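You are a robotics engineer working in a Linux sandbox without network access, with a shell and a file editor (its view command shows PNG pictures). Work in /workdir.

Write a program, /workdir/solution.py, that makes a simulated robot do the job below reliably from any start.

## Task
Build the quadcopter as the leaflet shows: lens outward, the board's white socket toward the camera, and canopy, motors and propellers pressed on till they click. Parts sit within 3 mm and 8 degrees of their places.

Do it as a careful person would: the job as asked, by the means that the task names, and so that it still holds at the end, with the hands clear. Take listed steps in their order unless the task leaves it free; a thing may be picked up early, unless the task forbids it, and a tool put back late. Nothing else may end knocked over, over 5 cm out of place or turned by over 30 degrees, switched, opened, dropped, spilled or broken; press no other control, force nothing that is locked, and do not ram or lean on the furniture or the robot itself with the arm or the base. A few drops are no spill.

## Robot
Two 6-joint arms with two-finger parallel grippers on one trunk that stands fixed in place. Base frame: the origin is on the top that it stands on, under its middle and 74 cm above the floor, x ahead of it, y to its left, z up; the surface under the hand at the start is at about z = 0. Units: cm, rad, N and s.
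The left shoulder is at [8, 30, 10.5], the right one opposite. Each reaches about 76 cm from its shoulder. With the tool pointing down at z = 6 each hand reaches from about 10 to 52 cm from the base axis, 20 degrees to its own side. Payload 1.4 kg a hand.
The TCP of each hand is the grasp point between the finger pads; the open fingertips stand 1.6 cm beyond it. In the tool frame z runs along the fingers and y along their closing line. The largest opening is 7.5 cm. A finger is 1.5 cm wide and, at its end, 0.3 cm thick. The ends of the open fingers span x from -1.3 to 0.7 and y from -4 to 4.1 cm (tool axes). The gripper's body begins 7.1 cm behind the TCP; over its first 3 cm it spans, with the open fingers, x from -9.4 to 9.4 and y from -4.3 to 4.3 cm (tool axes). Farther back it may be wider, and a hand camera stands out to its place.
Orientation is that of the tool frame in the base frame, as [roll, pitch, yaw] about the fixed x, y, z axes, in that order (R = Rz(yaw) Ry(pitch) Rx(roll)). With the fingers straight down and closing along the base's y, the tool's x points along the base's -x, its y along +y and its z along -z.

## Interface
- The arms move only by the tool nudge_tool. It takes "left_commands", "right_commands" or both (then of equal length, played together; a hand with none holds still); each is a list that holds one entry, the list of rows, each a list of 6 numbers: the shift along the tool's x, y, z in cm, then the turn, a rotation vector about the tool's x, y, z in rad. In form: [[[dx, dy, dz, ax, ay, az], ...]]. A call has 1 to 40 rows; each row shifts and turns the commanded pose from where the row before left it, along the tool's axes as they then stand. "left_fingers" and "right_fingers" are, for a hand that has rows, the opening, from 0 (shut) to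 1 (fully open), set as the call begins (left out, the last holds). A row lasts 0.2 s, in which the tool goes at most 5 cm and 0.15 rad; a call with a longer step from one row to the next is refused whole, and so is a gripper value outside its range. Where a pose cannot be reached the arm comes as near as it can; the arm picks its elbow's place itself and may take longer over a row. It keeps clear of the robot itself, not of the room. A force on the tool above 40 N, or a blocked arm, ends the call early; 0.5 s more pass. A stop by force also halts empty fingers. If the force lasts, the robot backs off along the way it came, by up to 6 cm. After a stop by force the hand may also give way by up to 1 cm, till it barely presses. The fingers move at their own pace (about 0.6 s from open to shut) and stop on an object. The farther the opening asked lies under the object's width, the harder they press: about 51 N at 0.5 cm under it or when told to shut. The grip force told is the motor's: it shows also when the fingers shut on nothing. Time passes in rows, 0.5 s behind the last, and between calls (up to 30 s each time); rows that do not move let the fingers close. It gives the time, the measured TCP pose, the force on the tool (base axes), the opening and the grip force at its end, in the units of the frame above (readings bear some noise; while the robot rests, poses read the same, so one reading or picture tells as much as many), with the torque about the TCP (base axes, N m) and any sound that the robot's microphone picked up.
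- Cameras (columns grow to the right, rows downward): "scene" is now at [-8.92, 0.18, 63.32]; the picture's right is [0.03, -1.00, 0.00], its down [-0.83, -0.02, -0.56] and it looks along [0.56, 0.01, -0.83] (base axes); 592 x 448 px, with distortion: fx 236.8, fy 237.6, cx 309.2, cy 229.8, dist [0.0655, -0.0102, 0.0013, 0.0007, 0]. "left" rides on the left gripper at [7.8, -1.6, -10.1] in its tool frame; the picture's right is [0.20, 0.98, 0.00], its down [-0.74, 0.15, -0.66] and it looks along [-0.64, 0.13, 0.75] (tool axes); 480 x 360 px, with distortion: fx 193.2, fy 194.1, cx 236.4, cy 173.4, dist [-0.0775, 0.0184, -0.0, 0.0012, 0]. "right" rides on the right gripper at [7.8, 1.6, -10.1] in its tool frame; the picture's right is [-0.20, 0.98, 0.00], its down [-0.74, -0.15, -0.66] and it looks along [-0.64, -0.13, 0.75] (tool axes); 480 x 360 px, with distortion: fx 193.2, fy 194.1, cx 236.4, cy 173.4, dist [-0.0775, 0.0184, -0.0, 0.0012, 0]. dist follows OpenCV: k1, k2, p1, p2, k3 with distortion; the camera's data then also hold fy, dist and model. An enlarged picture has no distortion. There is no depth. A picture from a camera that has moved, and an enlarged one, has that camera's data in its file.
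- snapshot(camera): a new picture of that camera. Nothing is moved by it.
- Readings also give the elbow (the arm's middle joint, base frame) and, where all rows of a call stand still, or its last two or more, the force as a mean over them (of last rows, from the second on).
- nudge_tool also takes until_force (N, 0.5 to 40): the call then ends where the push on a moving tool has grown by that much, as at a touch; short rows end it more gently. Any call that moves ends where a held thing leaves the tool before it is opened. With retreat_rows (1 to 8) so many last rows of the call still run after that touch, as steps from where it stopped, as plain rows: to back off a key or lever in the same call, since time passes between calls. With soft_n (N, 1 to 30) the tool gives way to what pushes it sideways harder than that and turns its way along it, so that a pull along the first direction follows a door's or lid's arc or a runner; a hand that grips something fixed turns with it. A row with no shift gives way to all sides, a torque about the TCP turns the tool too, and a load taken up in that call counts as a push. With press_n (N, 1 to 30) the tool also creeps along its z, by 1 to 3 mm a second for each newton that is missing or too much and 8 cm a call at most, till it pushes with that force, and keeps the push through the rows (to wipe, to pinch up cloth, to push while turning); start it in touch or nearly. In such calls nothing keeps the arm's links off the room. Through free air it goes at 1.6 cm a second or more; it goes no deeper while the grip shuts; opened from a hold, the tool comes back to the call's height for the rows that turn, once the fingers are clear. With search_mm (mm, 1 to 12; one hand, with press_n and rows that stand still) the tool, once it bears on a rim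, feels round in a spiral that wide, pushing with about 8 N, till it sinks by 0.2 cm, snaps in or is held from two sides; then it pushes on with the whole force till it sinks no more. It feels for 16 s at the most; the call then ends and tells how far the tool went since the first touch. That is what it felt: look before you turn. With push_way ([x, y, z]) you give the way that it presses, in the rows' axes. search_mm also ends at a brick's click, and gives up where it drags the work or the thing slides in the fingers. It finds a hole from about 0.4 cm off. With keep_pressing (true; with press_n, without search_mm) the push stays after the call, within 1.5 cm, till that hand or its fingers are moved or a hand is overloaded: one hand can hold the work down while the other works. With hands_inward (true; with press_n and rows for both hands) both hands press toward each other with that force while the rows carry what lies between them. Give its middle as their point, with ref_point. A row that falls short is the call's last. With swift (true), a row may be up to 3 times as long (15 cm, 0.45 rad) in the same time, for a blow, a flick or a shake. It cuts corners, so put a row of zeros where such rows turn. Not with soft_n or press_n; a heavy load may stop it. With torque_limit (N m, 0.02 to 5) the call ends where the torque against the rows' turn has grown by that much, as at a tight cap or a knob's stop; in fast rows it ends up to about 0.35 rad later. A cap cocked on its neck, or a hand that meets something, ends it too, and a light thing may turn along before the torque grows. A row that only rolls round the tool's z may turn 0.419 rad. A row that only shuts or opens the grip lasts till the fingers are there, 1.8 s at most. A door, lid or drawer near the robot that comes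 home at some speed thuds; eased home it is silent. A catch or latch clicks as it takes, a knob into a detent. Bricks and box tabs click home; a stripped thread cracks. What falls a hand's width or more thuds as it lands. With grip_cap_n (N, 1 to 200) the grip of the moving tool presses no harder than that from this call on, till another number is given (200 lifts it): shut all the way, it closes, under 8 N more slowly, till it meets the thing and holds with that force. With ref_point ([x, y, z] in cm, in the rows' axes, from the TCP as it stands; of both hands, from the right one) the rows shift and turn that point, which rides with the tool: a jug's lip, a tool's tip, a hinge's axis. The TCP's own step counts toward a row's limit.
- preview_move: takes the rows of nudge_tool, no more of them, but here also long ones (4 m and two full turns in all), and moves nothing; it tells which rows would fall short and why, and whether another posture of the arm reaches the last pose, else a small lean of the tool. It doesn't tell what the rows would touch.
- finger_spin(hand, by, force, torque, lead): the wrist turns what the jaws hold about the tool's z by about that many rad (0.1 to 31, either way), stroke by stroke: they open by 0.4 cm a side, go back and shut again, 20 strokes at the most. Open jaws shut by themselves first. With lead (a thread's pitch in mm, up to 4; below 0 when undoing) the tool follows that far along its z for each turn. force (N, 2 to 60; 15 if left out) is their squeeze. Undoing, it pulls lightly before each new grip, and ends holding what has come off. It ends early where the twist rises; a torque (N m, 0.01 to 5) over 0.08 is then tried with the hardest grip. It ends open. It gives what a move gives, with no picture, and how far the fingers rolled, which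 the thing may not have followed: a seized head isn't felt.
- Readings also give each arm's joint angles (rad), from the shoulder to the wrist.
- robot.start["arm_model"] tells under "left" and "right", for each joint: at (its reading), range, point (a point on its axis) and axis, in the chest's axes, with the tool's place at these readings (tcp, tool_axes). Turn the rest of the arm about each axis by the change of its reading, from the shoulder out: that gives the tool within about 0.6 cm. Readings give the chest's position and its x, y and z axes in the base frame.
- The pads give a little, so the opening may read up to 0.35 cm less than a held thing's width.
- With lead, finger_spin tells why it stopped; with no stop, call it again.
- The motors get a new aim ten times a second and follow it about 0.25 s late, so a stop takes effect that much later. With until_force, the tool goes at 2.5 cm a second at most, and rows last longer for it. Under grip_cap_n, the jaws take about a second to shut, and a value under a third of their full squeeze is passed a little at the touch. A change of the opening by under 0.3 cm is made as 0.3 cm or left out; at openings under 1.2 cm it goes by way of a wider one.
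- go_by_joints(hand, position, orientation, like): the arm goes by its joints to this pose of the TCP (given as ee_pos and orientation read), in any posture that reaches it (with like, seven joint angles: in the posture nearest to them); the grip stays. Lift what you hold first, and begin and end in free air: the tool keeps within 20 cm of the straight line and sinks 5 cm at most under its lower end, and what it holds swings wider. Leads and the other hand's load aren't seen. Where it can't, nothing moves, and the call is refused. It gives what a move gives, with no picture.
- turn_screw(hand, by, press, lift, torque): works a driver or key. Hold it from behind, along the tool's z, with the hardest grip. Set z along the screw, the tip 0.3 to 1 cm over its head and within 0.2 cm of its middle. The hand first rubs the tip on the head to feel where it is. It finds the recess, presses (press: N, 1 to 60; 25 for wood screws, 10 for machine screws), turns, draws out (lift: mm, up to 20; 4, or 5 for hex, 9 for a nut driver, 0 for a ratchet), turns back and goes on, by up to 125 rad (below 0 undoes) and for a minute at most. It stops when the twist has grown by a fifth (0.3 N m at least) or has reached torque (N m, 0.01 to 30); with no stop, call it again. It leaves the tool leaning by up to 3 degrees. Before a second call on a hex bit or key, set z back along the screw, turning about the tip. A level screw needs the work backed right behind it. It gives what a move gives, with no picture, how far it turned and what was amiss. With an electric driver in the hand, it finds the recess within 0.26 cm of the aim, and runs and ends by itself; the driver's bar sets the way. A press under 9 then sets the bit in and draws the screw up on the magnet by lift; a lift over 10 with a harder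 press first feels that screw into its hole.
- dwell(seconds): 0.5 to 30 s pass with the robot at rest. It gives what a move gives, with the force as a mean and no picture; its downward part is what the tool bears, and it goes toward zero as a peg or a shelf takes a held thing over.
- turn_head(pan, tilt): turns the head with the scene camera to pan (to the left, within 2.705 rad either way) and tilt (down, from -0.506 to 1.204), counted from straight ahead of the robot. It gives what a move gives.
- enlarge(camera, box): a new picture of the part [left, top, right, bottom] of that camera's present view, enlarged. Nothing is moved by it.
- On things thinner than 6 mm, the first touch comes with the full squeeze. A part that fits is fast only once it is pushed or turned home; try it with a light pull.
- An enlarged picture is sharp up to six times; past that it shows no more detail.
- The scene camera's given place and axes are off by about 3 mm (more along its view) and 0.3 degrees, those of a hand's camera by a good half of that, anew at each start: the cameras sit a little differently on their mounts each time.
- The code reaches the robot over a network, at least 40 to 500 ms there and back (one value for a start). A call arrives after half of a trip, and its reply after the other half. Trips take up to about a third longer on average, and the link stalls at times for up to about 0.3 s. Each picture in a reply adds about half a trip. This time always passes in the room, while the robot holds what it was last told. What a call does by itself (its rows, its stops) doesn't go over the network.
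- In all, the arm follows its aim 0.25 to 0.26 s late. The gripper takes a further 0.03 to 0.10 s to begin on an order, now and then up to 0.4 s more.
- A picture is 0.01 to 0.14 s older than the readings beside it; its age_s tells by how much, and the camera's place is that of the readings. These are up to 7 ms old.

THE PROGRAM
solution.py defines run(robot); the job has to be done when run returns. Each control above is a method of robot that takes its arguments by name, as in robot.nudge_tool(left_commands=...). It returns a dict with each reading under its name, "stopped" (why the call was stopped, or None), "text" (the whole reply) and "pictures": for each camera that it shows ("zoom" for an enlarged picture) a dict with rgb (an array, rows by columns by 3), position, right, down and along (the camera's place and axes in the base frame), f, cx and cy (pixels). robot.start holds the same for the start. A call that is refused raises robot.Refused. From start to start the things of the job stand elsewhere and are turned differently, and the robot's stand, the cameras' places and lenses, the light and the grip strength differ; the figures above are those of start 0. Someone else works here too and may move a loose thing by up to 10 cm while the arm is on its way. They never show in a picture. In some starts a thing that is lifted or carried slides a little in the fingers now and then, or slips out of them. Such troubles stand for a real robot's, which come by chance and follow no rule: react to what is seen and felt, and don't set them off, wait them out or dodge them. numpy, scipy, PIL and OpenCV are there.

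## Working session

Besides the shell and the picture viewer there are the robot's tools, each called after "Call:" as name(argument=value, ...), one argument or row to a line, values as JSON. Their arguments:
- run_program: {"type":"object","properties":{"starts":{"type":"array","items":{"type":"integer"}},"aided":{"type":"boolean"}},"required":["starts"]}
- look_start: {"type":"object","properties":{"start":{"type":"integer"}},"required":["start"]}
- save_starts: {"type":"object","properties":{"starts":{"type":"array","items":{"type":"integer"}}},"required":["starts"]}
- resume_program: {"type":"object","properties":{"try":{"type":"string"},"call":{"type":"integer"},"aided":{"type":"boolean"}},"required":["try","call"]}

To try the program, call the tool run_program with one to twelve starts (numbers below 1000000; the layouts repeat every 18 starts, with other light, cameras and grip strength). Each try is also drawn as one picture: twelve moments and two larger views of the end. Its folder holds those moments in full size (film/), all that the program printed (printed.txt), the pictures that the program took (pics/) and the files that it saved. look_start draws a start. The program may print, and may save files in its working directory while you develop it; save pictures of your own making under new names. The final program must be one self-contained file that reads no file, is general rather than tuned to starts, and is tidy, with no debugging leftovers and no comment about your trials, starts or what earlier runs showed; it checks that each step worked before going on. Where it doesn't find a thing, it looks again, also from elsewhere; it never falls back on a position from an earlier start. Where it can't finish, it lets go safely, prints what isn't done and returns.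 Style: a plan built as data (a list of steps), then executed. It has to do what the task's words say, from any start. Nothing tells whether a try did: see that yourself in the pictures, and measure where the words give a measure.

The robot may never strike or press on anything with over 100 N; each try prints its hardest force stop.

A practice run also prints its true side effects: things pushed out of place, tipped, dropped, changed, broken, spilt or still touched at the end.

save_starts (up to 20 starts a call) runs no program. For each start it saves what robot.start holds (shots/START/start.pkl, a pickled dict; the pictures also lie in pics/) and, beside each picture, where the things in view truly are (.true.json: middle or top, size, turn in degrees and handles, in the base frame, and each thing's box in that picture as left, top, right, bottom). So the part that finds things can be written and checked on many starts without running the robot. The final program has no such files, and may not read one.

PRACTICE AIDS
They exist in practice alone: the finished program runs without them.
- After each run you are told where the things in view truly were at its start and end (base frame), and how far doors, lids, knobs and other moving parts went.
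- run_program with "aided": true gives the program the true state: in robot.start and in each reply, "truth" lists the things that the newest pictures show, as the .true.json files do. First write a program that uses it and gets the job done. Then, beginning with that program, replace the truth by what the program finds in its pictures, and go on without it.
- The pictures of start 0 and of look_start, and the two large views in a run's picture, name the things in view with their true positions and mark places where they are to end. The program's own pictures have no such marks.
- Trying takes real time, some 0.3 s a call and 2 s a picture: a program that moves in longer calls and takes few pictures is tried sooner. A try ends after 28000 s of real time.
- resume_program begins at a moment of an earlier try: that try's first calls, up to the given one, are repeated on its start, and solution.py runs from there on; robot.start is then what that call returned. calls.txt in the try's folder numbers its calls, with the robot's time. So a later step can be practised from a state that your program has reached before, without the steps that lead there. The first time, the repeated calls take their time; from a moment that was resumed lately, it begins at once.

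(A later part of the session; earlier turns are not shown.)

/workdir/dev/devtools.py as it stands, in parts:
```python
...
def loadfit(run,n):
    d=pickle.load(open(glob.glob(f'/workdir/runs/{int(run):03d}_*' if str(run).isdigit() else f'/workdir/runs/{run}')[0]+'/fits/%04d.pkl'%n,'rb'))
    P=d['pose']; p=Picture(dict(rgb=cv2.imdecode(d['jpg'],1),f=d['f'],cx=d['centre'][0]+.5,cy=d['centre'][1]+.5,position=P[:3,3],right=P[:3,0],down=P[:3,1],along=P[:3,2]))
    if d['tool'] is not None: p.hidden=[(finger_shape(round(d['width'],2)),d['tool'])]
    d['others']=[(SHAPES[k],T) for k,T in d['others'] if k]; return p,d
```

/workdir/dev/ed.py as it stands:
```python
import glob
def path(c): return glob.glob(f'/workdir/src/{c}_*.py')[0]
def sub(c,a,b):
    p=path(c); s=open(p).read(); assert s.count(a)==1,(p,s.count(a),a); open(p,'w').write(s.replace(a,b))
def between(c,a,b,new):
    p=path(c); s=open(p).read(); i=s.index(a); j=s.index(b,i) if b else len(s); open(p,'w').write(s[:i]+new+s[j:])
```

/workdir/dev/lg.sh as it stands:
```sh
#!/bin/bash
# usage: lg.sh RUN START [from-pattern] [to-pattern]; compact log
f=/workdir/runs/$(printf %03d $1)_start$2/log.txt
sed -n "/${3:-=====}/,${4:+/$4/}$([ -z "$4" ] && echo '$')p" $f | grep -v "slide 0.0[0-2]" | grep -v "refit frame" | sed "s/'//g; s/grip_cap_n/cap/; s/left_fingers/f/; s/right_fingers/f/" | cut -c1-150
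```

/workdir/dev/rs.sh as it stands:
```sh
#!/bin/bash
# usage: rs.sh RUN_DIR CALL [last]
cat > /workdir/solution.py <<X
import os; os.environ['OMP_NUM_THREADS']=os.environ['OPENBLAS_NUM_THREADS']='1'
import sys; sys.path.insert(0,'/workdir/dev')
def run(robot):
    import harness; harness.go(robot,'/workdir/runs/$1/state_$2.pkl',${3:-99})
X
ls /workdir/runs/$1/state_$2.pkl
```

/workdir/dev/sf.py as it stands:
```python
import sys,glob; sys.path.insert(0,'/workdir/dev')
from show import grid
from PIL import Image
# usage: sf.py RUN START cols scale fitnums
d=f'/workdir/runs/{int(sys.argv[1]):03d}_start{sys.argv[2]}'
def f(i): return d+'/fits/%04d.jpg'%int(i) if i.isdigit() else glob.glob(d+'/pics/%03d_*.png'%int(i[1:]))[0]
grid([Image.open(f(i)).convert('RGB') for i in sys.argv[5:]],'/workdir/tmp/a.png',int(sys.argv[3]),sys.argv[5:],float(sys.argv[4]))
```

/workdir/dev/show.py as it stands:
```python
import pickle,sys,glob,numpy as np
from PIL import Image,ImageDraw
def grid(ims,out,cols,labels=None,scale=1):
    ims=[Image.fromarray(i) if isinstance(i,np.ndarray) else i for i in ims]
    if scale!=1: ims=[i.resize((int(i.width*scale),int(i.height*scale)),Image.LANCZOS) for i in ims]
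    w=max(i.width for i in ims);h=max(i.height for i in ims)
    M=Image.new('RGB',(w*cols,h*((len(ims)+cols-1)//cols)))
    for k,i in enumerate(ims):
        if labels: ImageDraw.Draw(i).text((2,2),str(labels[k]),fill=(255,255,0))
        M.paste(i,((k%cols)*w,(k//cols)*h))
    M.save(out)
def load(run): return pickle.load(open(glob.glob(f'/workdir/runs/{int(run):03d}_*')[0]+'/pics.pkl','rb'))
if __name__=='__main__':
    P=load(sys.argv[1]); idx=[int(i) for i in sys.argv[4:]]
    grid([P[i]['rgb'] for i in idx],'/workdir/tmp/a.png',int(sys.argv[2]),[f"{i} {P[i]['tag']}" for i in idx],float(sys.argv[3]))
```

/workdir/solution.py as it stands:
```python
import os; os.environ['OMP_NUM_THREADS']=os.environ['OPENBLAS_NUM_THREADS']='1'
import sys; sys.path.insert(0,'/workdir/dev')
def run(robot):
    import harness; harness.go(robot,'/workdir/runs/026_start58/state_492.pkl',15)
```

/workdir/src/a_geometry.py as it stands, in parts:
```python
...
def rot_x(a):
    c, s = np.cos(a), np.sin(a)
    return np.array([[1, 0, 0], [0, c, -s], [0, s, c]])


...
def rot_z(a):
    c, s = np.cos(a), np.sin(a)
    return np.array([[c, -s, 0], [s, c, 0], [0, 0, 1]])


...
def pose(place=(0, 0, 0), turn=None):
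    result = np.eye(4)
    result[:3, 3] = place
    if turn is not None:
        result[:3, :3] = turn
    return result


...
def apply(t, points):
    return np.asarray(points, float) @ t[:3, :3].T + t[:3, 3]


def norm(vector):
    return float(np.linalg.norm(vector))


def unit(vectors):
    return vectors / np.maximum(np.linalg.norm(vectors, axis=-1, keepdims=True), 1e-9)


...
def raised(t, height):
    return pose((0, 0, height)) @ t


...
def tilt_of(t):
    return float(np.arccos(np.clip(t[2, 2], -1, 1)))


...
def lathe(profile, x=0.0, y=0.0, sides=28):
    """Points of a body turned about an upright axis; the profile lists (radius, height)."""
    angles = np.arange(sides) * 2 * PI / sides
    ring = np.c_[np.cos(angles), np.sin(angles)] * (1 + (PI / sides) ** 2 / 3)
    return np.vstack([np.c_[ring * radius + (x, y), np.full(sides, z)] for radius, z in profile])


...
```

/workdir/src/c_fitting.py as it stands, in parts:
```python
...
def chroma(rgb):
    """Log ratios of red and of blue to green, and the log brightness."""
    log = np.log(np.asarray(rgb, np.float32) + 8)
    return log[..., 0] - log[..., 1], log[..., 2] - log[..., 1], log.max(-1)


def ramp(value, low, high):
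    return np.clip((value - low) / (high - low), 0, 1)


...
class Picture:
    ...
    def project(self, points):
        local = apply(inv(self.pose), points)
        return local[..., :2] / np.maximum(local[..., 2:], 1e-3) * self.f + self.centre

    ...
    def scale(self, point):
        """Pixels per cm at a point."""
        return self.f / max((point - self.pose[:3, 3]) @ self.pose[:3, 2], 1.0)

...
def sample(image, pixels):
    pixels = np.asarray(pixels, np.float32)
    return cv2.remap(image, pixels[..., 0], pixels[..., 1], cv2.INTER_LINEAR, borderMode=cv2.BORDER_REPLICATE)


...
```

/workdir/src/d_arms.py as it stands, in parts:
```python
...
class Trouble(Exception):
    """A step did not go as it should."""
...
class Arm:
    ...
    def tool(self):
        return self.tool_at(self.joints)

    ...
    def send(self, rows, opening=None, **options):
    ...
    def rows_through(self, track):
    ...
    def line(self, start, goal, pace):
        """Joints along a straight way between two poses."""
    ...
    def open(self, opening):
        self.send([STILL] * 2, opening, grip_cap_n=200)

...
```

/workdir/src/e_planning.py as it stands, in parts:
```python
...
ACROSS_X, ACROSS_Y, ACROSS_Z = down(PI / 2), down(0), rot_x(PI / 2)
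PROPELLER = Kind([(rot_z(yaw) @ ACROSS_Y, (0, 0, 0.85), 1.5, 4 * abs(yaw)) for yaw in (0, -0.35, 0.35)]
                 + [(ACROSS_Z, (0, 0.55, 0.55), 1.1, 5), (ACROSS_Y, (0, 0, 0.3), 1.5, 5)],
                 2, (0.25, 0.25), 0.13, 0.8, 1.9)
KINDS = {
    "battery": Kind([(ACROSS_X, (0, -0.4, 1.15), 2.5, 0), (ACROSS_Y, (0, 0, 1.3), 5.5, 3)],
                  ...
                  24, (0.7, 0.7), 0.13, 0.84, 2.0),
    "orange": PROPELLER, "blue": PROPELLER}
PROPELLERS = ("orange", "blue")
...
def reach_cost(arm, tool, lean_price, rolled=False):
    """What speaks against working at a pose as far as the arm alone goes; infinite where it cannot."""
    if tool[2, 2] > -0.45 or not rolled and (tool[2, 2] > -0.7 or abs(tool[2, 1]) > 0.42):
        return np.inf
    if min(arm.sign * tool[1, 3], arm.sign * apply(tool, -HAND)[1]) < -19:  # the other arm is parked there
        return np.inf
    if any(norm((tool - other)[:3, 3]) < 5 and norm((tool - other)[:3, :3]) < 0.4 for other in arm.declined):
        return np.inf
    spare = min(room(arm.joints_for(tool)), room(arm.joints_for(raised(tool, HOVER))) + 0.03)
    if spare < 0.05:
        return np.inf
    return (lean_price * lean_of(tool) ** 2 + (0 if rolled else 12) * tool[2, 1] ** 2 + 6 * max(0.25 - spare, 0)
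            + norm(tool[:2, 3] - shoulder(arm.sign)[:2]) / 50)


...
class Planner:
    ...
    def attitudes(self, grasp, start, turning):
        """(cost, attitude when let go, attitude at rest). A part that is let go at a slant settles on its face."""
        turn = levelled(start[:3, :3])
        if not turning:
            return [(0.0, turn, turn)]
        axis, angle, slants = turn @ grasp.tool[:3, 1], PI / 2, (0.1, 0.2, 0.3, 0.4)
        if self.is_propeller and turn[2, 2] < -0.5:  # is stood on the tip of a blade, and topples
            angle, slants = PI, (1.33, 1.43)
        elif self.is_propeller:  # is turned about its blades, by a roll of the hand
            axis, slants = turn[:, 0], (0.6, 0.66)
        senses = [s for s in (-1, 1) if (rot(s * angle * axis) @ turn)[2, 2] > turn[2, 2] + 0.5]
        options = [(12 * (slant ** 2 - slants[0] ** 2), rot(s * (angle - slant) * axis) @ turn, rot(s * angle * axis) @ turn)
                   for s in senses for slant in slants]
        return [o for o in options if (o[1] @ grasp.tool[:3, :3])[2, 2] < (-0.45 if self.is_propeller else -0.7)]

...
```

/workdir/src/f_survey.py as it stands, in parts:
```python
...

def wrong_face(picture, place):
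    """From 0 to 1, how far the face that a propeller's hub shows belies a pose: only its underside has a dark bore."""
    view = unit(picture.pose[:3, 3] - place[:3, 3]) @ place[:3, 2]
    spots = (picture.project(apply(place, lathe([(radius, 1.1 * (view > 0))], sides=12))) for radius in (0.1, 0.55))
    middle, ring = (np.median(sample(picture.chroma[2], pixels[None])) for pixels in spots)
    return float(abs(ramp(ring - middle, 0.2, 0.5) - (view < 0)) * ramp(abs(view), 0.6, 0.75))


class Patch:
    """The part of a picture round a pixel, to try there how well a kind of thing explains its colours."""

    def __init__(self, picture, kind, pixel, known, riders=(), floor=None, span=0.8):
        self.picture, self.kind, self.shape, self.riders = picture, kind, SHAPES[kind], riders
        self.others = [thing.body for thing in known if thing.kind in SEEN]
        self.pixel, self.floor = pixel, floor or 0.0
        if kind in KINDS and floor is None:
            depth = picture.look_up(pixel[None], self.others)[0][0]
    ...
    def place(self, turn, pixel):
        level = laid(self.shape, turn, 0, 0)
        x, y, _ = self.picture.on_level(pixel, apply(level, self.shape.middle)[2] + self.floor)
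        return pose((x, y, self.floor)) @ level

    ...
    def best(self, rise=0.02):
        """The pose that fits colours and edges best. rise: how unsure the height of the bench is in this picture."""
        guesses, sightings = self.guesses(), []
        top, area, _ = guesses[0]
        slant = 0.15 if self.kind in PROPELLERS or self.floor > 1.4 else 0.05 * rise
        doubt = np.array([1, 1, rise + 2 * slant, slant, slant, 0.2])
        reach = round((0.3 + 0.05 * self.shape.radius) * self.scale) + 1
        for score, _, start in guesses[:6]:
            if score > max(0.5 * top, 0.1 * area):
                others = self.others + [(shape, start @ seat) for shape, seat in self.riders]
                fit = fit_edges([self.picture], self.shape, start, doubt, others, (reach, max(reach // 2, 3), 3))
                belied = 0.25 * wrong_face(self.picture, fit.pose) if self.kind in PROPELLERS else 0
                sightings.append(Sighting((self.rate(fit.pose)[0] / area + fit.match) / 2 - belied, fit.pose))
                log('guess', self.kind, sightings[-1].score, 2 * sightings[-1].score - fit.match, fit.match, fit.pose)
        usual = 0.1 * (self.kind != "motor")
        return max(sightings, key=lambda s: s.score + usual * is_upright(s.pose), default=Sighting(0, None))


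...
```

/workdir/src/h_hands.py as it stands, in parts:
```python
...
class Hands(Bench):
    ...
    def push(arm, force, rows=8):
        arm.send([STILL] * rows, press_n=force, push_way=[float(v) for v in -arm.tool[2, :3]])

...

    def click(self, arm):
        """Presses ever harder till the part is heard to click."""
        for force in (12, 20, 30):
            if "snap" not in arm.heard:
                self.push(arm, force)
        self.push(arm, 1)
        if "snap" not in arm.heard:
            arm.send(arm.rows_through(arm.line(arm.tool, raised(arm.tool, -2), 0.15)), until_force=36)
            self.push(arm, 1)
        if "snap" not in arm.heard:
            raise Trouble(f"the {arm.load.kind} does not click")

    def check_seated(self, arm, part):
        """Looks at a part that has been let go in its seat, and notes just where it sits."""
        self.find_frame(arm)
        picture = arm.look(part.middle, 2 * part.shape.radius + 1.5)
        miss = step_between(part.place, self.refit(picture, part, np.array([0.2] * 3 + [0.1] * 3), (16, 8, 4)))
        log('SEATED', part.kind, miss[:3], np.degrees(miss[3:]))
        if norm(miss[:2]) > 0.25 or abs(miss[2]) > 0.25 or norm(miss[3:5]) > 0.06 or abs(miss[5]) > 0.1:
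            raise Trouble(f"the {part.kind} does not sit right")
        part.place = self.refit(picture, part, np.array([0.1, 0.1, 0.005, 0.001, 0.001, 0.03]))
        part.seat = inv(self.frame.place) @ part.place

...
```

View /workdir/runs/028_start58/film.png

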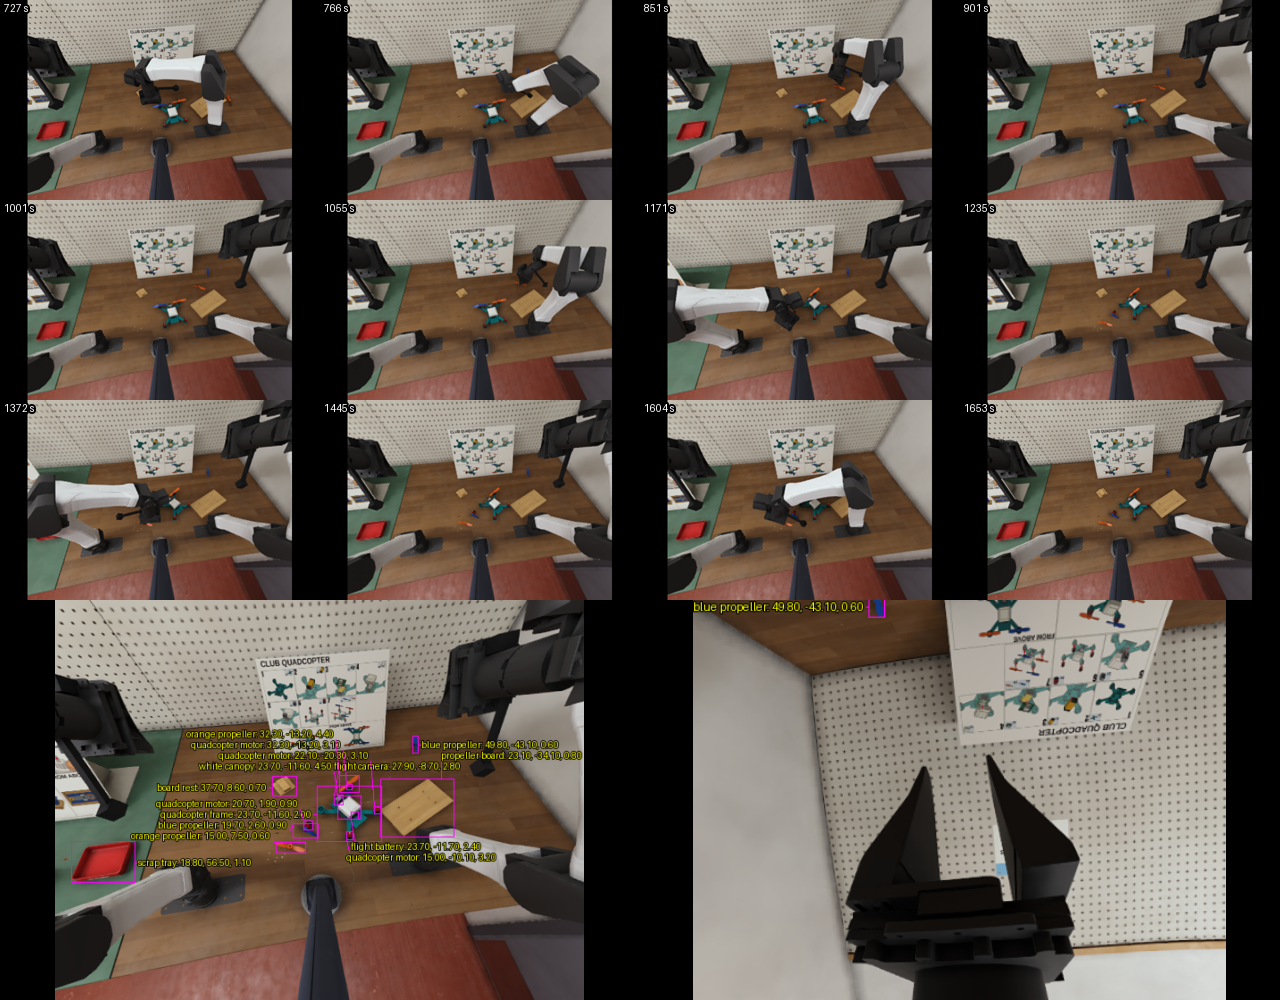

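```bash
cd /workdir; python3 dev/sf.py 28 58 3 0.8 5 6 7 8 10 11; dev/lg.sh 28 58 | grep -v "^guess\|^room\|^slide\|^miss\|^preview" | awk '/ t11[3-9][0-9] | t12[01][0-9] /{p=1} / t122/{p=0} p' | cut -c1-135 | head -70; grep -A2 -m2 "^guess orange" runs/028_start58/log.txt | head -0; grep -B4 "#1[01] recog" runs/028_start58/log.txt | grep guess
```

```text
804 t1133 L2 {cap: 200, f: 0.41} -> [25.73 29.79 33.00] F0 0 1 w3.08 g0  
808 t1138 L16  -> [15.46 7.07 6.75] F0 1 0 w3.08 g0  
  #55 recognise orange m0.83 n0 [-0.20 -0.10 -1.71] [70.69 164.91 0.48]
MOVE left False 5.85 5.99 4.39
810 t1141 L2 {cap: 200, f: 0.41} -> [15.37 7.13 6.69] F1 -1 0 w3.08 g0  
814 t1145 L7  -> [14.20 6.02 6.68] F-0 2 -0 w3.08 g0  
  #56 recognise orange m0.90 n0 [0.08 0.07 1.00] [165.51 -70.38 2.54]
MOVE left True 41.85 56.07 24.00
816 t1148 L2 {cap: 200, f: 0.41} -> [14.21 6.01 6.69] F0 0 -1 w3.08 g0  
820 t1151 L5  -> [15.21 6.88 6.78] F0 -1 -1 w3.08 g0  
  #57 recognise orange m0.85 n0 [-0.08 0.03 -1.69] [70.24 165.60 0.73]
MOVE left False 0.61 0.01 6.70
822 t1154 L2 {cap: 200, f: 0.41} -> [15.20 6.89 6.77] F1 -0 0 w3.08 g0  
826 t1158 L8  -> [14.05 5.99 6.65] F0 -1 1 w3.08 g0  
  #58 recognise orange m0.87 n0 [0.04 -0.05 1.00] [165.21 -70.68 1.45]
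MOVE left True 41.98 56.07 27.70
828 t1161 L2 {cap: 200, f: 0.41} -> [14.07 6.01 6.60] F-0 -0 1 w3.08 g0  
832 t1165 L8  -> [15.25 6.98 6.74] F-0 -0 1 w3.08 g0  
  #59 recognise orange m0.84 n0 [0.01 0.06 -1.76] [70.38 165.09 0.58]
MOVE left False 5.40 5.99 7.87
834 t1168 L2 {cap: 200, f: 0.41} -> [15.25 6.99 6.73] F-1 -1 -0 w3.08 g0  
838 t1172 L6  -> [14.21 5.98 6.60] F-1 -0 0 w3.08 g0  
  #60 recognise orange m0.89 n0 [-0.01 -0.11 1.03] [-165.40 70.61 -1.77]
MOVE left True 41.50 56.07 31.17
840 t1175 L2 {cap: 200, f: 0.41} -> [14.21 5.97 6.61] F-1 0 0 w3.08 g0  
844 t1178 L6  -> [15.19 7.01 6.72] F-0 -0 -0 w3.08 g0  
  #61 recognise orange m0.84 n0 [-0.06 0.13 -1.74] [70.62 165.10 1.54]
MOVE left False 5.81 5.99 8.89
846 t1181 L2 {cap: 200, f: 0.41} -> [15.15 7.00 6.76] F0 0 0 w3.08 g0  
850 t1184 L6  -> [14.18 5.96 6.69] F-1 1 -0 w3.08 g0  
  #62 recognise orange m0.89 n0 [0.03 -0.05 0.96] [164.99 -70.58 1.79]
MOVE left True 42.06 56.07 35.53
852 t1188 L2 {cap: 200, f: 0.41} -> [14.13 5.91 6.69] F0 -0 -1 w3.08 g0  
856 t1191 L7  -> [15.18 7.14 6.76] F0 -0 -0 w3.08 g0  
  #63 recognise orange m0.85 n0 [0.05 0.03 -1.73] [70.56 165.21 0.52]
MOVE left False 17.64 17.99 10.71
858 t1194 L2 {cap: 200, f: 0.41} -> [15.19 7.13 6.78] F0 1 -0 w3.08 g0  
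862 t1198 L4  -> [14.53 6.30 6.86] F-1 1 -0 w3.08 g0  
  #64 recognise orange m0.90 n0 [-0.02 -0.04 0.92] [165.77 -70.11 2.18]
MOVE left True 41.62 56.07 39.34
864 t1201 L2 {cap: 200, f: 0.41} -> [14.53 6.28 6.87] F-1 1 -1 w3.08 g0  
868 t1204 L4  -> [15.12 6.98 6.72] F1 -0 0 w3.08 g0  
  #65 recognise orange m0.85 n0 [-0.04 0.03 -1.72] [70.05 165.41 1.06]
MOVE left False 0.91 0.01 12.05
870 t1207 L2 {cap: 200, f: 0.41} -> [15.11 6.99 6.71] F0 -0 0 w3.08 g0  
874 t1211 L9  -> [14.15 5.92 6.66] F-0 0 -0 w3.08 g0  
  #66 recognise orange m0.90 n0 [-0.02 0.00 0.96] [164.92 -70.78 2.15]
Trouble no way was found to get the orange to its place 
876 t1214 L2 {cap: 200, f: 0.52} -> [14.22 5.97 6.62] F1 -1 0 w3.89 g0  
877 t1215 L3  -> [14.19 6.04 10.45] F0 0 -0 w3.89 g0  
guess orange 0.66 0.62 0.71 [37.24 -30.77 -0.46] yaw61 tilt2
guess orange 0.72 0.63 0.81 [37.32 -30.75 0.90] yaw61 tilt178
guess orange 0.59 0.33 0.85 [37.22 -30.99 -0.09] yaw60 tilt3
guess orange 0.83 0.79 0.88 [37.29 -30.89 1.01] yaw60 tilt179
```

View /workdir/tmp/a.png

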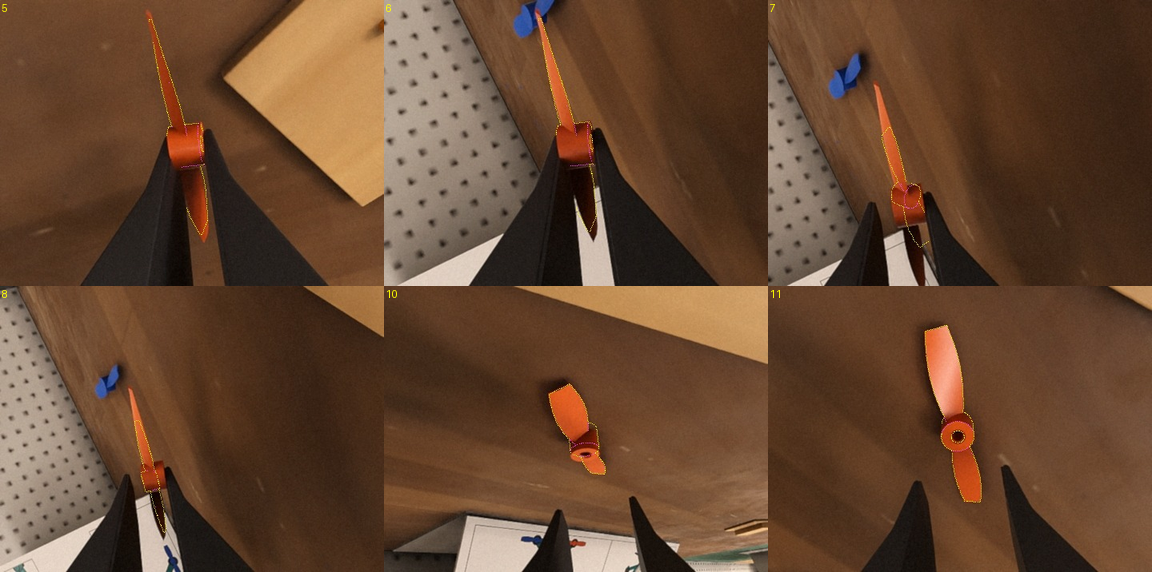

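```bash
cd /workdir; dev/lg.sh 28 58 | grep -v "^guess\|^room\|^slide\|^miss\|^preview" | awk '/ t10[5-9][0-9] /{p=1} / t113/{p=0} p' | cut -c1-135 | tail -52
```

```text
744 t1051 R1  -> [36.02 -32.27 1.32] F1 -1 3 w2.07 g0  
  #44 touch orange m0.65 n230 [-0.00 -0.00 -0.01] [0.01 0.17 0.09]
746 t1054 R5 {cap: 35, f: 0.0} -> [35.90 -32.22 1.31] F-2 -1 1 w1.40 g30  
747 t1055 R3  -> [36.08 -32.19 5.12] F0 1 -1 w1.40 g31  
  #45 load orange m0.71 n175 [0.01 0.00 -0.04] [0.28 0.37 -0.15]
grip [0.08 -0.01 0.14 -0.01 -0.00 0.01]
750 t1060 R16  -> [12.43 -6.39 9.32] F1 1 -0 w1.40 g30  
  #46 load orange m0.57 n173 [0.01 0.05 -0.03] [0.18 0.07 0.08]
  #47 find frame m0.73 n77 [-0.45 -0.13 -0.35] [0.68 0.85 0.59]
753 t1064 R7  -> [12.23 -6.34 7.03] F-1 -0 -0 w1.40 g31  
  #49 load orange m0.57 n143 [0.00 0.02 -0.03] [0.24 0.01 0.06]
755 t1067 R7  -> [12.25 -6.34 6.15] F1 -0 0 w1.40 g31  
  #51 load orange m0.56 n135 [0.00 0.01 -0.01] [0.07 -0.10 0.07]
757 t1070 R7  -> [12.32 -6.37 5.76] F1 -0 1 w1.40 g30  
758 t1072 R1  -> [12.29 -6.40 5.56] F0 0 4 w1.40 g31  
  #53 load orange m0.52 n136 [-0.00 -0.00 -0.01] [0.07 0.07 0.00]
ENTER orange 0.43
760 t1075 R8 {press_n: 12} -> [12.37 -5.40 5.39] F-1 -2 9 w1.40 g30  
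761 t1077 R8 {press_n: 20} -> [12.52 -3.81 3.61] F-2 2 14 w1.40 g30  
762 t1080 R8 {press_n: 30} -> [12.48 -3.68 2.54] F-6 -5 31 w1.40 g30  {heard: pop}
763 t1082 R8 {press_n: 1} -> [12.32 -5.25 3.11] F-1 0 3 w1.40 g30  
764 t1086 R14 {until_force: 36} -> [12.03 -6.18 0.93] F-1 0 4 w1.40 g31  {heard: pop, thud}
765 t1089 R8 {press_n: 1} -> [12.03 -6.17 0.95] F-0 1 2 w1.40 g31  
Trouble the orange does not click 
766 t1092 R9  -> [12.09 -6.41 8.68] F1 1 -1 w1.40 g31  
785 t1107 R5  -> [15.73 5.28 5.45] F-0 -1 0 w1.40 g31  
786 t1109 R3 {until_force: 12} -> [15.71 5.46 2.04] F0 0 0 w1.40 g31  
787 t1112 R8 {press_n: 2} -> [15.66 5.41 1.20] F1 -1 2 w1.40 g30  
landed [-0.05 -0.01 -0.19 -0.00 -0.00 0.00]
788 t1113 R2 {cap: 200, f: 0.29} -> [15.76 5.36 1.20] F0 -0 4 w2.18 g0  
789 t1115 R3  -> [15.81 5.43 4.91] F0 -0 -1 w2.18 g0  
791 t1119 R13  -> [25.46 -29.99 33.06] F0 -0 -0 w2.18 g0  
  #54 survey res(37.8,8.8,0.6) fra(23.7,-11.5,2.0) pla(23.1,-33.8,0.7) ora(15.0,7.6,0.6L) blu(49.7,-42.8,0.6)
MOVE left True 41.97 56.07 19.23
```

```bash
cd /workdir; python3 - <<'E'
import glob,re,numpy as np
from collections import defaultdict
R=defaultdict(list)
for f in sorted(glob.glob('runs/02[3-6]_*/log.txt')):
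    last=None;kind=None
    for l in open(f):
        m=re.match(r'ENTER (\w+) (\S+)',l)
        if m: kind,top,p0=m[1],float(m[2]),last
        m=re.search(r'-> \[(\S+) (\S+) (\S+)\]',l)
        if m:
            last=np.array([float(x) for x in m.groups()])
            k=re.search(r"'press_n': (\d+)",l)
            if k and kind and int(k[1])>5:
                d=last-p0; R[kind[:3] if kind[0] in 'cm' else 'prop',int(k[1])].append((np.hypot(*d[:2]),-d[2],top))
                if np.hypot(*d[:2])>.5 or d[2]<-.9: print(f[5:16],l[:90].strip(),d.round(2),top)
            elif not k: kind=kind if 'until' in l else None
for k,v in sorted(R.items()):
    v=np.array(v); print(k,len(v),'side',np.percentile(v[:,0],[50,90,100]).round(2),'sink',np.percentile(v[:,1],[50,90,100]).round(2),'top',np.percentile(v[:,2],[50,90,100]).round(2))
E
cat > tmp/b1.py <<'E'
import sys,re; sys.path.insert(0,'/workdir/dev')
import devtools as D
from devtools import *
cv2.setNumThreads(1)
vals=[]
for f in sorted(glob.glob('/workdir/runs/02[3468]_*/log.txt')):
    for n,tag,kind,m in re.findall(r'#(\d+) (\w+) (\w+) m([\d.]+)',open(f).read()):
        if kind not in PROPELLERS or tag not in('load',): continue
        p,d=loadfit(f.split('/')[-2],int(n)); place=d['fit']
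        if p.scale(place[:3,3])<31: continue
        view = unit(p.pose[:3, 3] - place[:3, 3]) @ place[:3, 2]
        spots = (p.project(apply(place, lathe([(radius, 1.1 * (view > 0))], sides=12))) for radius in (0.1, 0.55))
        middle, ring = (np.median(sample(p.chroma[2], pixels[None])) for pixels in spots)
        if ring-middle>.1: print(f[14:25],n,m,'view %.2f dark %.2f'%(view,ring-middle),end='; ')
        else: vals.append((view,ring-middle))
print(len(vals),np.percentile(vals,[0,10,50,90,100],axis=0).T)
E
python3 tmp/b1.py
```

```text
023_start37 204 t279 L8 {'press_n': 30} -> [14.89 12.04 3.76] F-6 0 31 w1.65 g33  {'heard': 'snap'} [ 0.06  0.38 -0.99] 0.21
023_start37 249 t346 L8 {'press_n': 30} -> [16.54 -0.40 4.09] F2 6 29 w1.67 g34  {'heard': 'snap'} [-0.38  0.01 -1.01] 0.16
023_start37 296 t419 L8 {'press_n': 30} -> [29.62 1.67 3.39] F-7 -0 28 w1.67 g33  {'heard': 'snap'} [-0.06  0.36 -1.22] 0.09
023_start38 270 t357 L8 {'press_n': 30} -> [24.56 2.99 4.04] F-5 0 29 w1.65 g32  {'heard': 'snap'} [ 0.42  0.35 -1.08] 0.19
024_start41 264 t322 L8 {'press_n': 30} -> [32.69 8.02 3.66] F1 5 26 w1.67 g32  {'heard': 'snap'} [-0.26  0.06 -1.1 ] 0.17
024_start41 355 t441 L8 {'press_n': 30} -> [22.63 -6.63 4.31] F-5 1 27 w1.67 g31  {'heard': 'snap'} [ 0.15  0.35 -1.2 ] 0.16
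024_start41 388 t483 R8 {'press_n': 30} -> [34.83 -4.23 5.12] F-1 2 28 w1.40 g31  {'heard': 'snap'} [-0.15 -0.22 -1.02] 0.06
024_start42 259 t333 L8 {'press_n': 30} -> [19.68 -8.01 3.93] F4 3 28 w1.68 g30  {'heard': 'snap'} [-0.47  0.12 -1.21] 0.09
024_start44 335 t437 R8 {'press_n': 30} -> [47.61 -7.71 3.09] F-1 -7 28 w1.67 g32  {'heard': 'snap'} [-0.29  0.11 -1.35] 0.17
024_start44 540 t730 R8 {'press_n': 20} -> [45.38 5.35 5.05] F-0 -2 17 w1.39 g35 [-0.24  1.08 -0.69] 0.17
024_start44 541 t732 R8 {'press_n': 30} -> [45.18 5.27 4.08] F-1 -8 28 w1.39 g36 [-0.44  1.   -1.66] 0.17
024_start44 595 t807 L8 {'press_n': 30} -> [45.43 5.43 4.73] F-4 3 27 w1.39 g36  {'heard': 'snap'} [-0.16  0.1  -1.12] 0.09
024_start45 416 t621 L8 {'press_n': 30} -> [23.04 5.86 4.42] F-6 2 30 w1.68 g32  {'heard': 'snap'} [ 0.17  0.33 -1.04] 0.17
024_start46 318 t426 L8 {'press_n': 30} -> [21.13 2.20 3.85] F-5 0 28 w1.66 g33  {'heard': 'snap'} [ 0.16  0.28 -1.23] 0.12
024_start46 369 t500 R8 {'press_n': 30} -> [10.83 0.77 3.51] F3 -4 29 w1.66 g32  {'heard': 'snap'} [-0.3  -0.22 -1.03] 0.16
024_start46 509 t679 R8 {'press_n': 30} -> [10.18 1.20 5.78] F10 -1 28 w1.41 g31  {'heard': 'snap'} [-0.76 -0.04 -0.7 ] 0.08
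024_start47 249 t283 L8 {'press_n': 30} -> [21.88 -3.63 3.58] F3 4 28 w1.68 g33  {'heard': 'snap'} [-0.29  0.12 -1.15] 0.04
024_start54 413 t456 L8 {'press_n': 30} -> [37.67 4.78 3.52] F1 6 29 w1.67 g30  {'heard': 'snap'} [-0.27 -0.01 -1.23] 0.03
026_start58 675 t978 L8 {'press_n': 30} -> [10.23 -4.79 5.40] F0 -3 30 w1.40 g32  {'stops so far': '1, [-0.09  0.39 -0.96] -0.22
026_start63 434 t614 R8 {'press_n': 30} -> [22.42 -5.08 3.92] F2 -5 30 w1.68 g31  {'heard': 'snap'} [-0.29 -0.1  -0.99] 0.12
026_start63 491 t697 L8 {'press_n': 30} -> [22.73 5.95 4.16] F-4 -2 29 w1.68 g31  {'heard': 'snap'} [-0.06  0.41 -0.95] 0.1
026_start65 262 t351 L8 {'press_n': 30} -> [23.25 -3.06 3.84] F-4 0 27 w1.70 g30  {'heard': 'snap'} [ 0.17  0.35 -1.43] 0.11
026_start65 344 t478 L8 {'press_n': 30} -> [23.48 8.24 3.63] F3 6 28 w1.68 g33  {'heard': 'snap'} [-0.32  0.02 -1.39] 0.14
026_start65 456 t634 L8 {'press_n': 30} -> [10.98 -1.00 4.17] F-1 0 26 w1.70 g33  {'heard': 'snap'} [ 0.04  0.22 -1.13] 0.11
('can', 12) 14 side [0.05 0.09 0.18] sink [0.05 0.09 0.12] top [0.15 0.16 0.17]
('can', 20) 14 side [0.07 0.09 0.17] sink [0.2  0.28 0.34] top [0.15 0.16 0.17]
('can', 30) 4 side [0.28 0.33 0.35] sink [0.71 0.75 0.75] top [0.16 0.17 0.17]
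('mot', 12) 50 side [0.07 0.13 0.21] sink [0.08 0.14 0.24] top [0.12 0.17 0.21]
('mot', 20) 46 side [0.13 0.2  0.31] sink [0.28 0.39 0.43] top [0.12 0.17 0.21]
('mot', 30) 24 side [0.35 0.45 0.55] sink [1.06 1.31 1.43] top [0.12 0.17 0.21]
('prop', 12) 46 side [0.06 0.1  0.18] sink [0.09 0.16 0.35] top [0.09 0.14 0.22]
('prop', 20) 41 side [0.09 0.18 1.11] sink [0.23 0.32 0.69] top [0.09 0.15 0.22]
('prop', 30) 20 side [0.34 0.44 1.09] sink [0.76 1.03 1.66] top [0.09 0.13 0.22]
023_start38 185 0.94 view 0.77 dark 0.11; 024_start41 225 0.93 view 0.77 dark 0.11; 026_start58 222 0.86 view 0.84 dark 0.89; 026_start58 223 0.84 view 0.84 dark 0.38; 026_start58 226 0.84 view 0.86 dark 0.29; 026_start58 227 0.82 view 0.84 dark 0.45; 026_start58 262 0.86 view 0.86 dark 0.56; 026_start58 264 0.83 view 0.86 dark 0.64; 026_start58 267 0.86 view 0.86 dark 0.66; 026_start58 269 0.86 view 0.86 dark 0.59; 026_start58 271 0.86 view 0.84 dark 0.22; 026_start58 272 0.90 view 0.86 dark 0.44; 026_start58 285 0.85 view 0.84 dark 0.39; 026_start58 286 0.87 view 0.84 dark 0.69; 026_start58 289 0.85 view 0.84 dark 0.77; 026_start58 291 0.83 view 0.84 dark 0.74; 026_start58 293 0.91 view 0.84 dark 0.33; 026_start58 299 0.84 view 0.86 dark 0.18; 026_start58 301 0.84 view 0.87 dark 0.39; 026_start58 304 0.83 view 0.86 dark 0.40; 026_start58 306 0.88 view 0.86 dark 0.24; 026_start58 317 0.89 view 0.85 dark 0.28; 026_start58 318 0.85 view 0.85 dark 0.40; 026_start58 321 0.86 view 0.85 dark 0.38; 026_start58 323 0.86 view 0.85 dark 0.43; 026_start58 325 0.90 view 0.85 dark 0.24; 026_start65 202 0.91 view 0.84 dark 0.14; 210 [[-0.145  0.635  0.829  0.847  0.958]
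 [-0.578 -0.164 -0.07   0.018  0.098]]
```

```bash
cd /workdir; cat > tmp/b1.py <<'E'
import sys,re; sys.path.insert(0,'/workdir/dev')
import devtools as D
from devtools import *
from collections import defaultdict
cv2.setNumThreads(1)
vals=defaultdict(list)
for f in sorted(glob.glob('/workdir/runs/02[3468]_*/log.txt')):
    for n,tag,kind,m in re.findall(r'#(\d+) (\w+) (\w+) m([\d.]+)',open(f).read()):
        if kind not in PROPELLERS or tag not in('load','recognise','touch') or float(m)<.45: continue
        p,d=loadfit(f.split('/')[-2],int(n)); place=d['fit']
        if abs(place[2,2])<.8 or (tag=='load' and p.scale(place[:3,3])<31): continue
        over=('026_start58' in f and int(n)>218 and kind=='orange') or '028' in f
        view = unit(p.pose[:3, 3] - place[:3, 3]) @ place[:3, 2]
        spots = (p.project(apply(place, lathe([(r, 1.1 * (view > 0)) for r in radii], sides=12))) for radii in ((0.06,.17,.28), (0.55,)))
        middle, ring = (sample(p.chroma[2], pixels[None]) for pixels in spots)
        dark=np.median(ring)-np.percentile(middle,15)
        vals[tag,over].append((abs(view),dark))
        if (dark<.45 and abs(view)>.5) if over else dark>.2: print(f[14:25],n,tag,m,'view %.2f dark %.2f'%(view,dark),over)
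for k,v in vals.items(): print(k,len(v),np.percentile(v,[0,10,50,90,100],axis=0).T.round(2).tolist())
E
python3 tmp/b1.py
```

```text
024_start42 186 load 0.98 view 0.83 dark 0.23 False
026_start58 223 load 0.84 view 0.84 dark 0.44 True
026_start58 226 load 0.84 view 0.86 dark 0.40 True
026_start58 271 load 0.86 view 0.84 dark 0.34 True
026_start58 277 load 0.87 view 0.86 dark 0.17 True
026_start58 279 load 0.89 view 0.85 dark 0.24 True
026_start58 293 load 0.91 view 0.84 dark 0.43 True
026_start58 299 load 0.84 view 0.86 dark 0.23 True
026_start58 306 load 0.88 view 0.86 dark 0.41 True
026_start58 317 load 0.89 view 0.85 dark 0.32 True
026_start58 325 load 0.90 view 0.85 dark 0.32 True
026_start63 198 load 0.98 view 0.83 dark 0.29 False
026_start65 202 load 0.91 view 0.84 dark 0.33 False
028_start58 12 recognise 0.71 view 0.53 dark -0.22 True
028_start58 14 recognise 0.76 view 0.53 dark -0.19 True
028_start58 16 recognise 0.74 view 0.53 dark -0.21 True
028_start58 18 recognise 0.73 view 0.53 dark -0.17 True
028_start58 20 recognise 0.72 view 0.53 dark -0.24 True
028_start58 25 recognise 0.72 view 0.53 dark -0.28 True
028_start58 27 recognise 0.73 view 0.54 dark -0.17 True
028_start58 29 recognise 0.76 view 0.53 dark -0.23 True
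028_start58 31 recognise 0.75 view 0.53 dark -0.17 True
028_start58 33 recognise 0.73 view 0.53 dark -0.22 True
028_start58 38 recognise 0.73 view 0.53 dark -0.18 True
028_start58 40 touch 0.72 view 0.53 dark -0.25 True
028_start58 43 touch 0.72 view 0.50 dark -0.21 True
028_start58 55 recognise 0.83 view 0.53 dark -0.20 True
028_start58 57 recognise 0.85 view 0.54 dark -0.15 True
028_start58 59 recognise 0.84 view 0.54 dark -0.18 True
028_start58 61 recognise 0.84 view 0.54 dark -0.12 True
028_start58 63 recognise 0.85 view 0.54 dark -0.19 True
028_start58 65 recognise 0.85 view 0.55 dark -0.17 True
028_start58 68 recognise 0.83 view 0.56 dark -0.09 True
028_start58 70 recognise 0.83 view 0.55 dark -0.11 True
028_start58 72 recognise 0.85 view 0.54 dark -0.12 True
028_start58 74 recognise 0.84 view 0.54 dark -0.13 True
028_start58 76 recognise 0.83 view 0.54 dark -0.15 True
028_start58 78 recognise 0.86 view 0.55 dark -0.11 True
028_start58 81 recognise 0.83 view 0.55 dark -0.15 True
028_start58 83 recognise 0.83 view 0.53 dark -0.18 True
028_start58 85 recognise 0.82 view 0.54 dark -0.12 True
028_start58 87 recognise 0.85 view 0.53 dark -0.16 True
028_start58 89 recognise 0.84 view 0.55 dark -0.18 True
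028_start58 91 recognise 0.76 view 0.51 dark -0.30 True
028_start58 94 recognise 0.79 view 0.52 dark -0.30 True
028_start58 96 recognise 0.87 view 0.54 dark -0.19 True
028_start58 98 recognise 0.77 view 0.52 dark -0.31 True
028_start58 100 recognise 0.85 view 0.54 dark -0.14 True
028_start58 102 recognise 0.77 view 0.51 dark -0.30 True
028_start58 104 recognise 0.85 view 0.54 dark -0.16 True
('recognise', False) 59 [[0.47, 0.75, 0.88, 0.92, 0.99], [-0.01, -0.0, 0.01, 0.05, 0.07]]
('touch', False) 150 [[0.29, 0.66, 0.83, 0.88, 0.96], [-0.06, -0.01, 0.01, 0.04, 0.09]]
('load', False) 206 [[0.1, 0.64, 0.83, 0.85, 0.96], [-0.19, -0.07, 0.01, 0.11, 0.33]]
('recognise', True) 82 [[0.49, 0.53, 0.72, 0.89, 0.95], [-0.31, -0.22, 1.12, 1.43, 1.52]]
('touch', True) 18 [[0.48, 0.48, 0.84, 0.87, 0.87], [-0.29, -0.26, 0.85, 1.13, 1.26]]
('load', True) 29 [[0.14, 0.76, 0.85, 0.86, 0.87], [-0.28, 0.1, 0.46, 0.88, 0.99]]
```

```bash
cd /workdir; cat > tmp/e3.py <<'E'
import sys; sys.path.insert(0,'/workdir/dev')
from ed import *
between('f',"def wrong_face(","class Patch:",'''def bore_bonus(picture, place):
    """What the upper face of a flat propeller's hub says for its pose: only the underside has a dark bore."""
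    upright = place[2, 2] > 0
    spots = (picture.project(apply(place, lathe([(radius, 1.1 * upright)], sides=12))) for radius in (0.1, 0.55))
    middle, ring = (np.median(sample(picture.chroma[2], pixels[None])) for pixels in spots)
    dark = float(ramp(ring - middle, 0.2, 0.5))
    return 0.0 if abs(place[2, 2]) < 0.7 else -0.3 * dark if upright else 0.4 * dark - 0.15


''')
sub('f',"belied = 0.25 * wrong_face(self.picture, fit.pose) if","bonus = bore_bonus(self.picture, fit.pose) if")
sub('f',"/ 2 - belied,","/ 2 + bonus,")
between('e',"PROPELLER = Kind(","KINDS = {",'''

def propeller_kind(handed):
    """A propeller is held by its hub; to be turned off its side, by the faces of a blade near its raised edge."""
    twist = rot_x(0.37 * handed)
    hub = [(rot_z(yaw) @ ACROSS_Y, (0, 0, 0.85), 1.5, 4 * abs(yaw)) for yaw in (0, -0.35, 0.35)]
    blade = [(twist @ ACROSS_Z @ rot_z(roll), (3.3, 0, 0.7) + 0.4 * handed * twist[:, 1], 0.1, 5) for roll in (0, PI)]
    return Kind(hub + blade + [(ACROSS_Y, (0, 0, 0.3), 1.5, 5)], 2, (0.25, 0.25), 0.13, 0.8, 1.9)


''')
sub('e','"orange": PROPELLER, "blue": PROPELLER}','"orange": propeller_kind(1), "blue": propeller_kind(-1)}')
sub('e',"axis, slants = turn[:, 0], (0.6, 0.66)","axis, slants = turn[:, 0], (0.25, 0.35, 0.45)")
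sub('e',"abs(tool[2, 1]) > 0.42):","abs(tool[2, 1]) > 0.5):")
between('h',"    def click(self","    def check_seated(",'''    def click(self, arm):
        """Presses ever harder till the part is heard to click."""
        start = arm.tool
        for force in (12, 20, 30):
            if "snap" not in arm.heard:
                self.push(arm, force)
            if "snap" not in arm.heard and norm((arm.tool - start)[:2, 3]) > 0.3 + force / 50:
                raise Trouble(f"the {arm.load.kind} slides off its seat")
        self.push(arm, 1)
        if "snap" not in arm.heard:
            arm.send(arm.rows_through(arm.line(arm.tool, raised(arm.tool, -2), 0.15)), until_force=36)
            self.push(arm, 1)
        if "snap" not in arm.heard:
            raise Trouble(f"the {arm.load.kind} does not click")

''')
E
python3 tmp/e3.py; python3 dev/plan_test.py 4 | cut -c1-400; cat > tmp/b2.py <<'E'
import sys,re; sys.path.insert(0,'/workdir/dev')
import devtools as D
from devtools import *
cv2.setNumThreads(1)
out=[]; D.log=lambda *a: out.append(a)
for run,ns in (('028_start58',(10,11,12,55,56,91)),('026_start58',(219,259,207,212)),('024_start46',None),('026_start65',None)):
    t=open(f'/workdir/runs/{run}/log.txt').read()
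    for n in ns or [int(x) for x in re.findall(r'#(\d+) recognise (?:ora|blu)',t)]:
        p,d=loadfit(run,n); out.clear()
        s=Patch(p,d['kind'],p.project(apply(d['before'],SHAPES[d['kind']].middle)),[],floor=0).best(.3)
        print(run[:3],n,'%.0f'%np.degrees(tilt_of(s.pose)),[(round(o[2],2),round(np.degrees(tilt_of(o[5])))) for o in out])
E
python3 tmp/b2.py | sed 's/np.float[0-9]*//g'; dev/rs.sh 026_start58 492 14
```

```text
4 (18,-9) 7s bat L6/6[3]; boa L0/0[3]; can R0/0[1]; cam R0/0[1]; mot R~36/37[7] R0/0[1]; mot R~42/37[7] L0/0[1]; mot R~24/43[12] L0/0[1]; mot L~42/37[7] R6/6[1]; ora R1/0[3]; blu R1/0[3]; ora R~22/55[15] R0/0[3]; blu R6/6[6]
028 10 178 [((0.63), 2), ((0.93), 178)]
028 11 179 [((0.47), 3), ((1.03), 179)]
028 12 178 [((0.98), 178), ((0.66), 2)]
028 55 179 [((1.11), 179), ((0.81), 1)]
028 56 180 [((0.57), 4), ((1.14), 180)]
028 91 179 [((1.06), 179), ((0.72), 2)]
026 219 180 [((0.55), 4), ((1.07), 180)]
026 259 180 [((0.6), 5), ((1.14), 180)]
026 207 96 [((0.6), 96), ((0.52), 84)]
026 212 96 [((0.62), 96), ((0.49), 81)]
024 189 1 [((0.93), 1), ((0.69), 178)]
024 204 1 [((1.01), 1), ((0.8), 177)]
024 218 2 [((0.82), 2), ((0.53), 179)]
024 219 2 [((0.61), 178), ((0.89), 2)]
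024 224 2 [((0.79), 2), ((0.51), 177)]
024 225 1 [((0.88), 1), ((0.66), 175)]
024 240 1 [((0.98), 1), ((0.74), 178)]
026 179 0 [((0.85), 0), ((0.61), 177)]
026 194 2 [((0.81), 2), ((0.57), 175)]
026 199 1 [((1.02), 1), ((0.79), 178)]
026 214 1 [((0.91), 1), ((0.65), 174)]
026 218 1 [((0.83), 1), ((0.58), 179)]
026 234 2 [((1.01), 2), ((0.77), 175)]
/workdir/runs/026_start58/state_492.pkl
```

Call:
resume_program(
  try="026_start58",
  call=492,
)

```text
start 58: the program ran to its end; ended at 820 s after 61 calls; force stops 0; side effects: none; picture: runs/029_start58/film.png
truly, at the start (base frame, cm): quadcopter frame middle [18.0, -9.3, 2.0], turned 98.0 degrees; flight battery middle [40.2, 20.0, 0.8], turned -148.0 degrees; flight board middle [37.7, 8.6, 1.9], turned -61.0 degrees; flight camera middle [28.3, 4.4, 1.2], turned -114.0 degrees; quadcopter motor middle [11.0, 2.6, 0.9], turned -41.0 degrees; quadcopter motor middle [45.1, 10.7, 0.9], turned -150.0 degrees; quadcopter motor middle [21.8, 5.9, 0.9], turned 174.0 degrees; quadcopter motor middle [35.3, -0.2, 0.9], turned 175.0 degrees; blue propeller middle [44.5, -15.4, 0.6], turned 122.0 degrees; orange propeller middle [31.9, -13.0, 0.6], turned -85.0 degrees; blue propeller middle [49.8, -43.1, 0.6], turned -14.0 degrees; white canopy middle [40.7, -29.2, 1.3], turned -64.0 degrees; propeller board middle [23.1, -34.1, 0.8], turned -64.0 degrees; board rest middle [37.7, 8.6, 0.7], turned -61.0 degrees; quadcopter leaflet middle [60.9, -10.0, 13.3], turned -90.0 degrees; scrap tray middle [18.8, 56.5, 1.1], turned -90.0 degrees
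truly, at the end (base frame, cm): quadcopter frame middle [17.9, -9.5, 2.0], turned 97.0 degrees; flight battery middle [17.9, -9.5, 2.4], turned -83.0 degrees; flight camera middle [23.0, -8.8, 2.8], turned 97.0 degrees; quadcopter motor middle [11.0, -4.1, 3.1], turned 40.0 degrees; quadcopter motor middle [12.6, -16.4, 3.1], turned 97.0 degrees; quadcopter motor middle [23.3, -2.5, 3.1], turned 122.0 degrees; quadcopter motor middle [24.8, -14.8, 3.1], turned 132.0 degrees; orange propeller middle [11.0, -4.1, 4.4], turned 98.0 degrees; blue propeller middle [23.3, -2.5, 4.4], turned -83.0 degrees; orange propeller middle [24.8, -14.8, 4.4], turned -83.0 degrees; blue propeller middle [49.8, -43.1, 0.6], turned -14.0 degrees; white canopy middle [17.9, -9.5, 4.5], turned 8.0 degrees; board rest middle [37.7, 8.6, 0.7], turned -61.0 degrees; propeller board middle [23.1, -34.1, 0.8], turned -64.0 degrees; scrap tray middle [18.8, 56.5, 1.1], turned -90.0 degrees
calls 553 clock 817.9 wall 147 cpu 5
```

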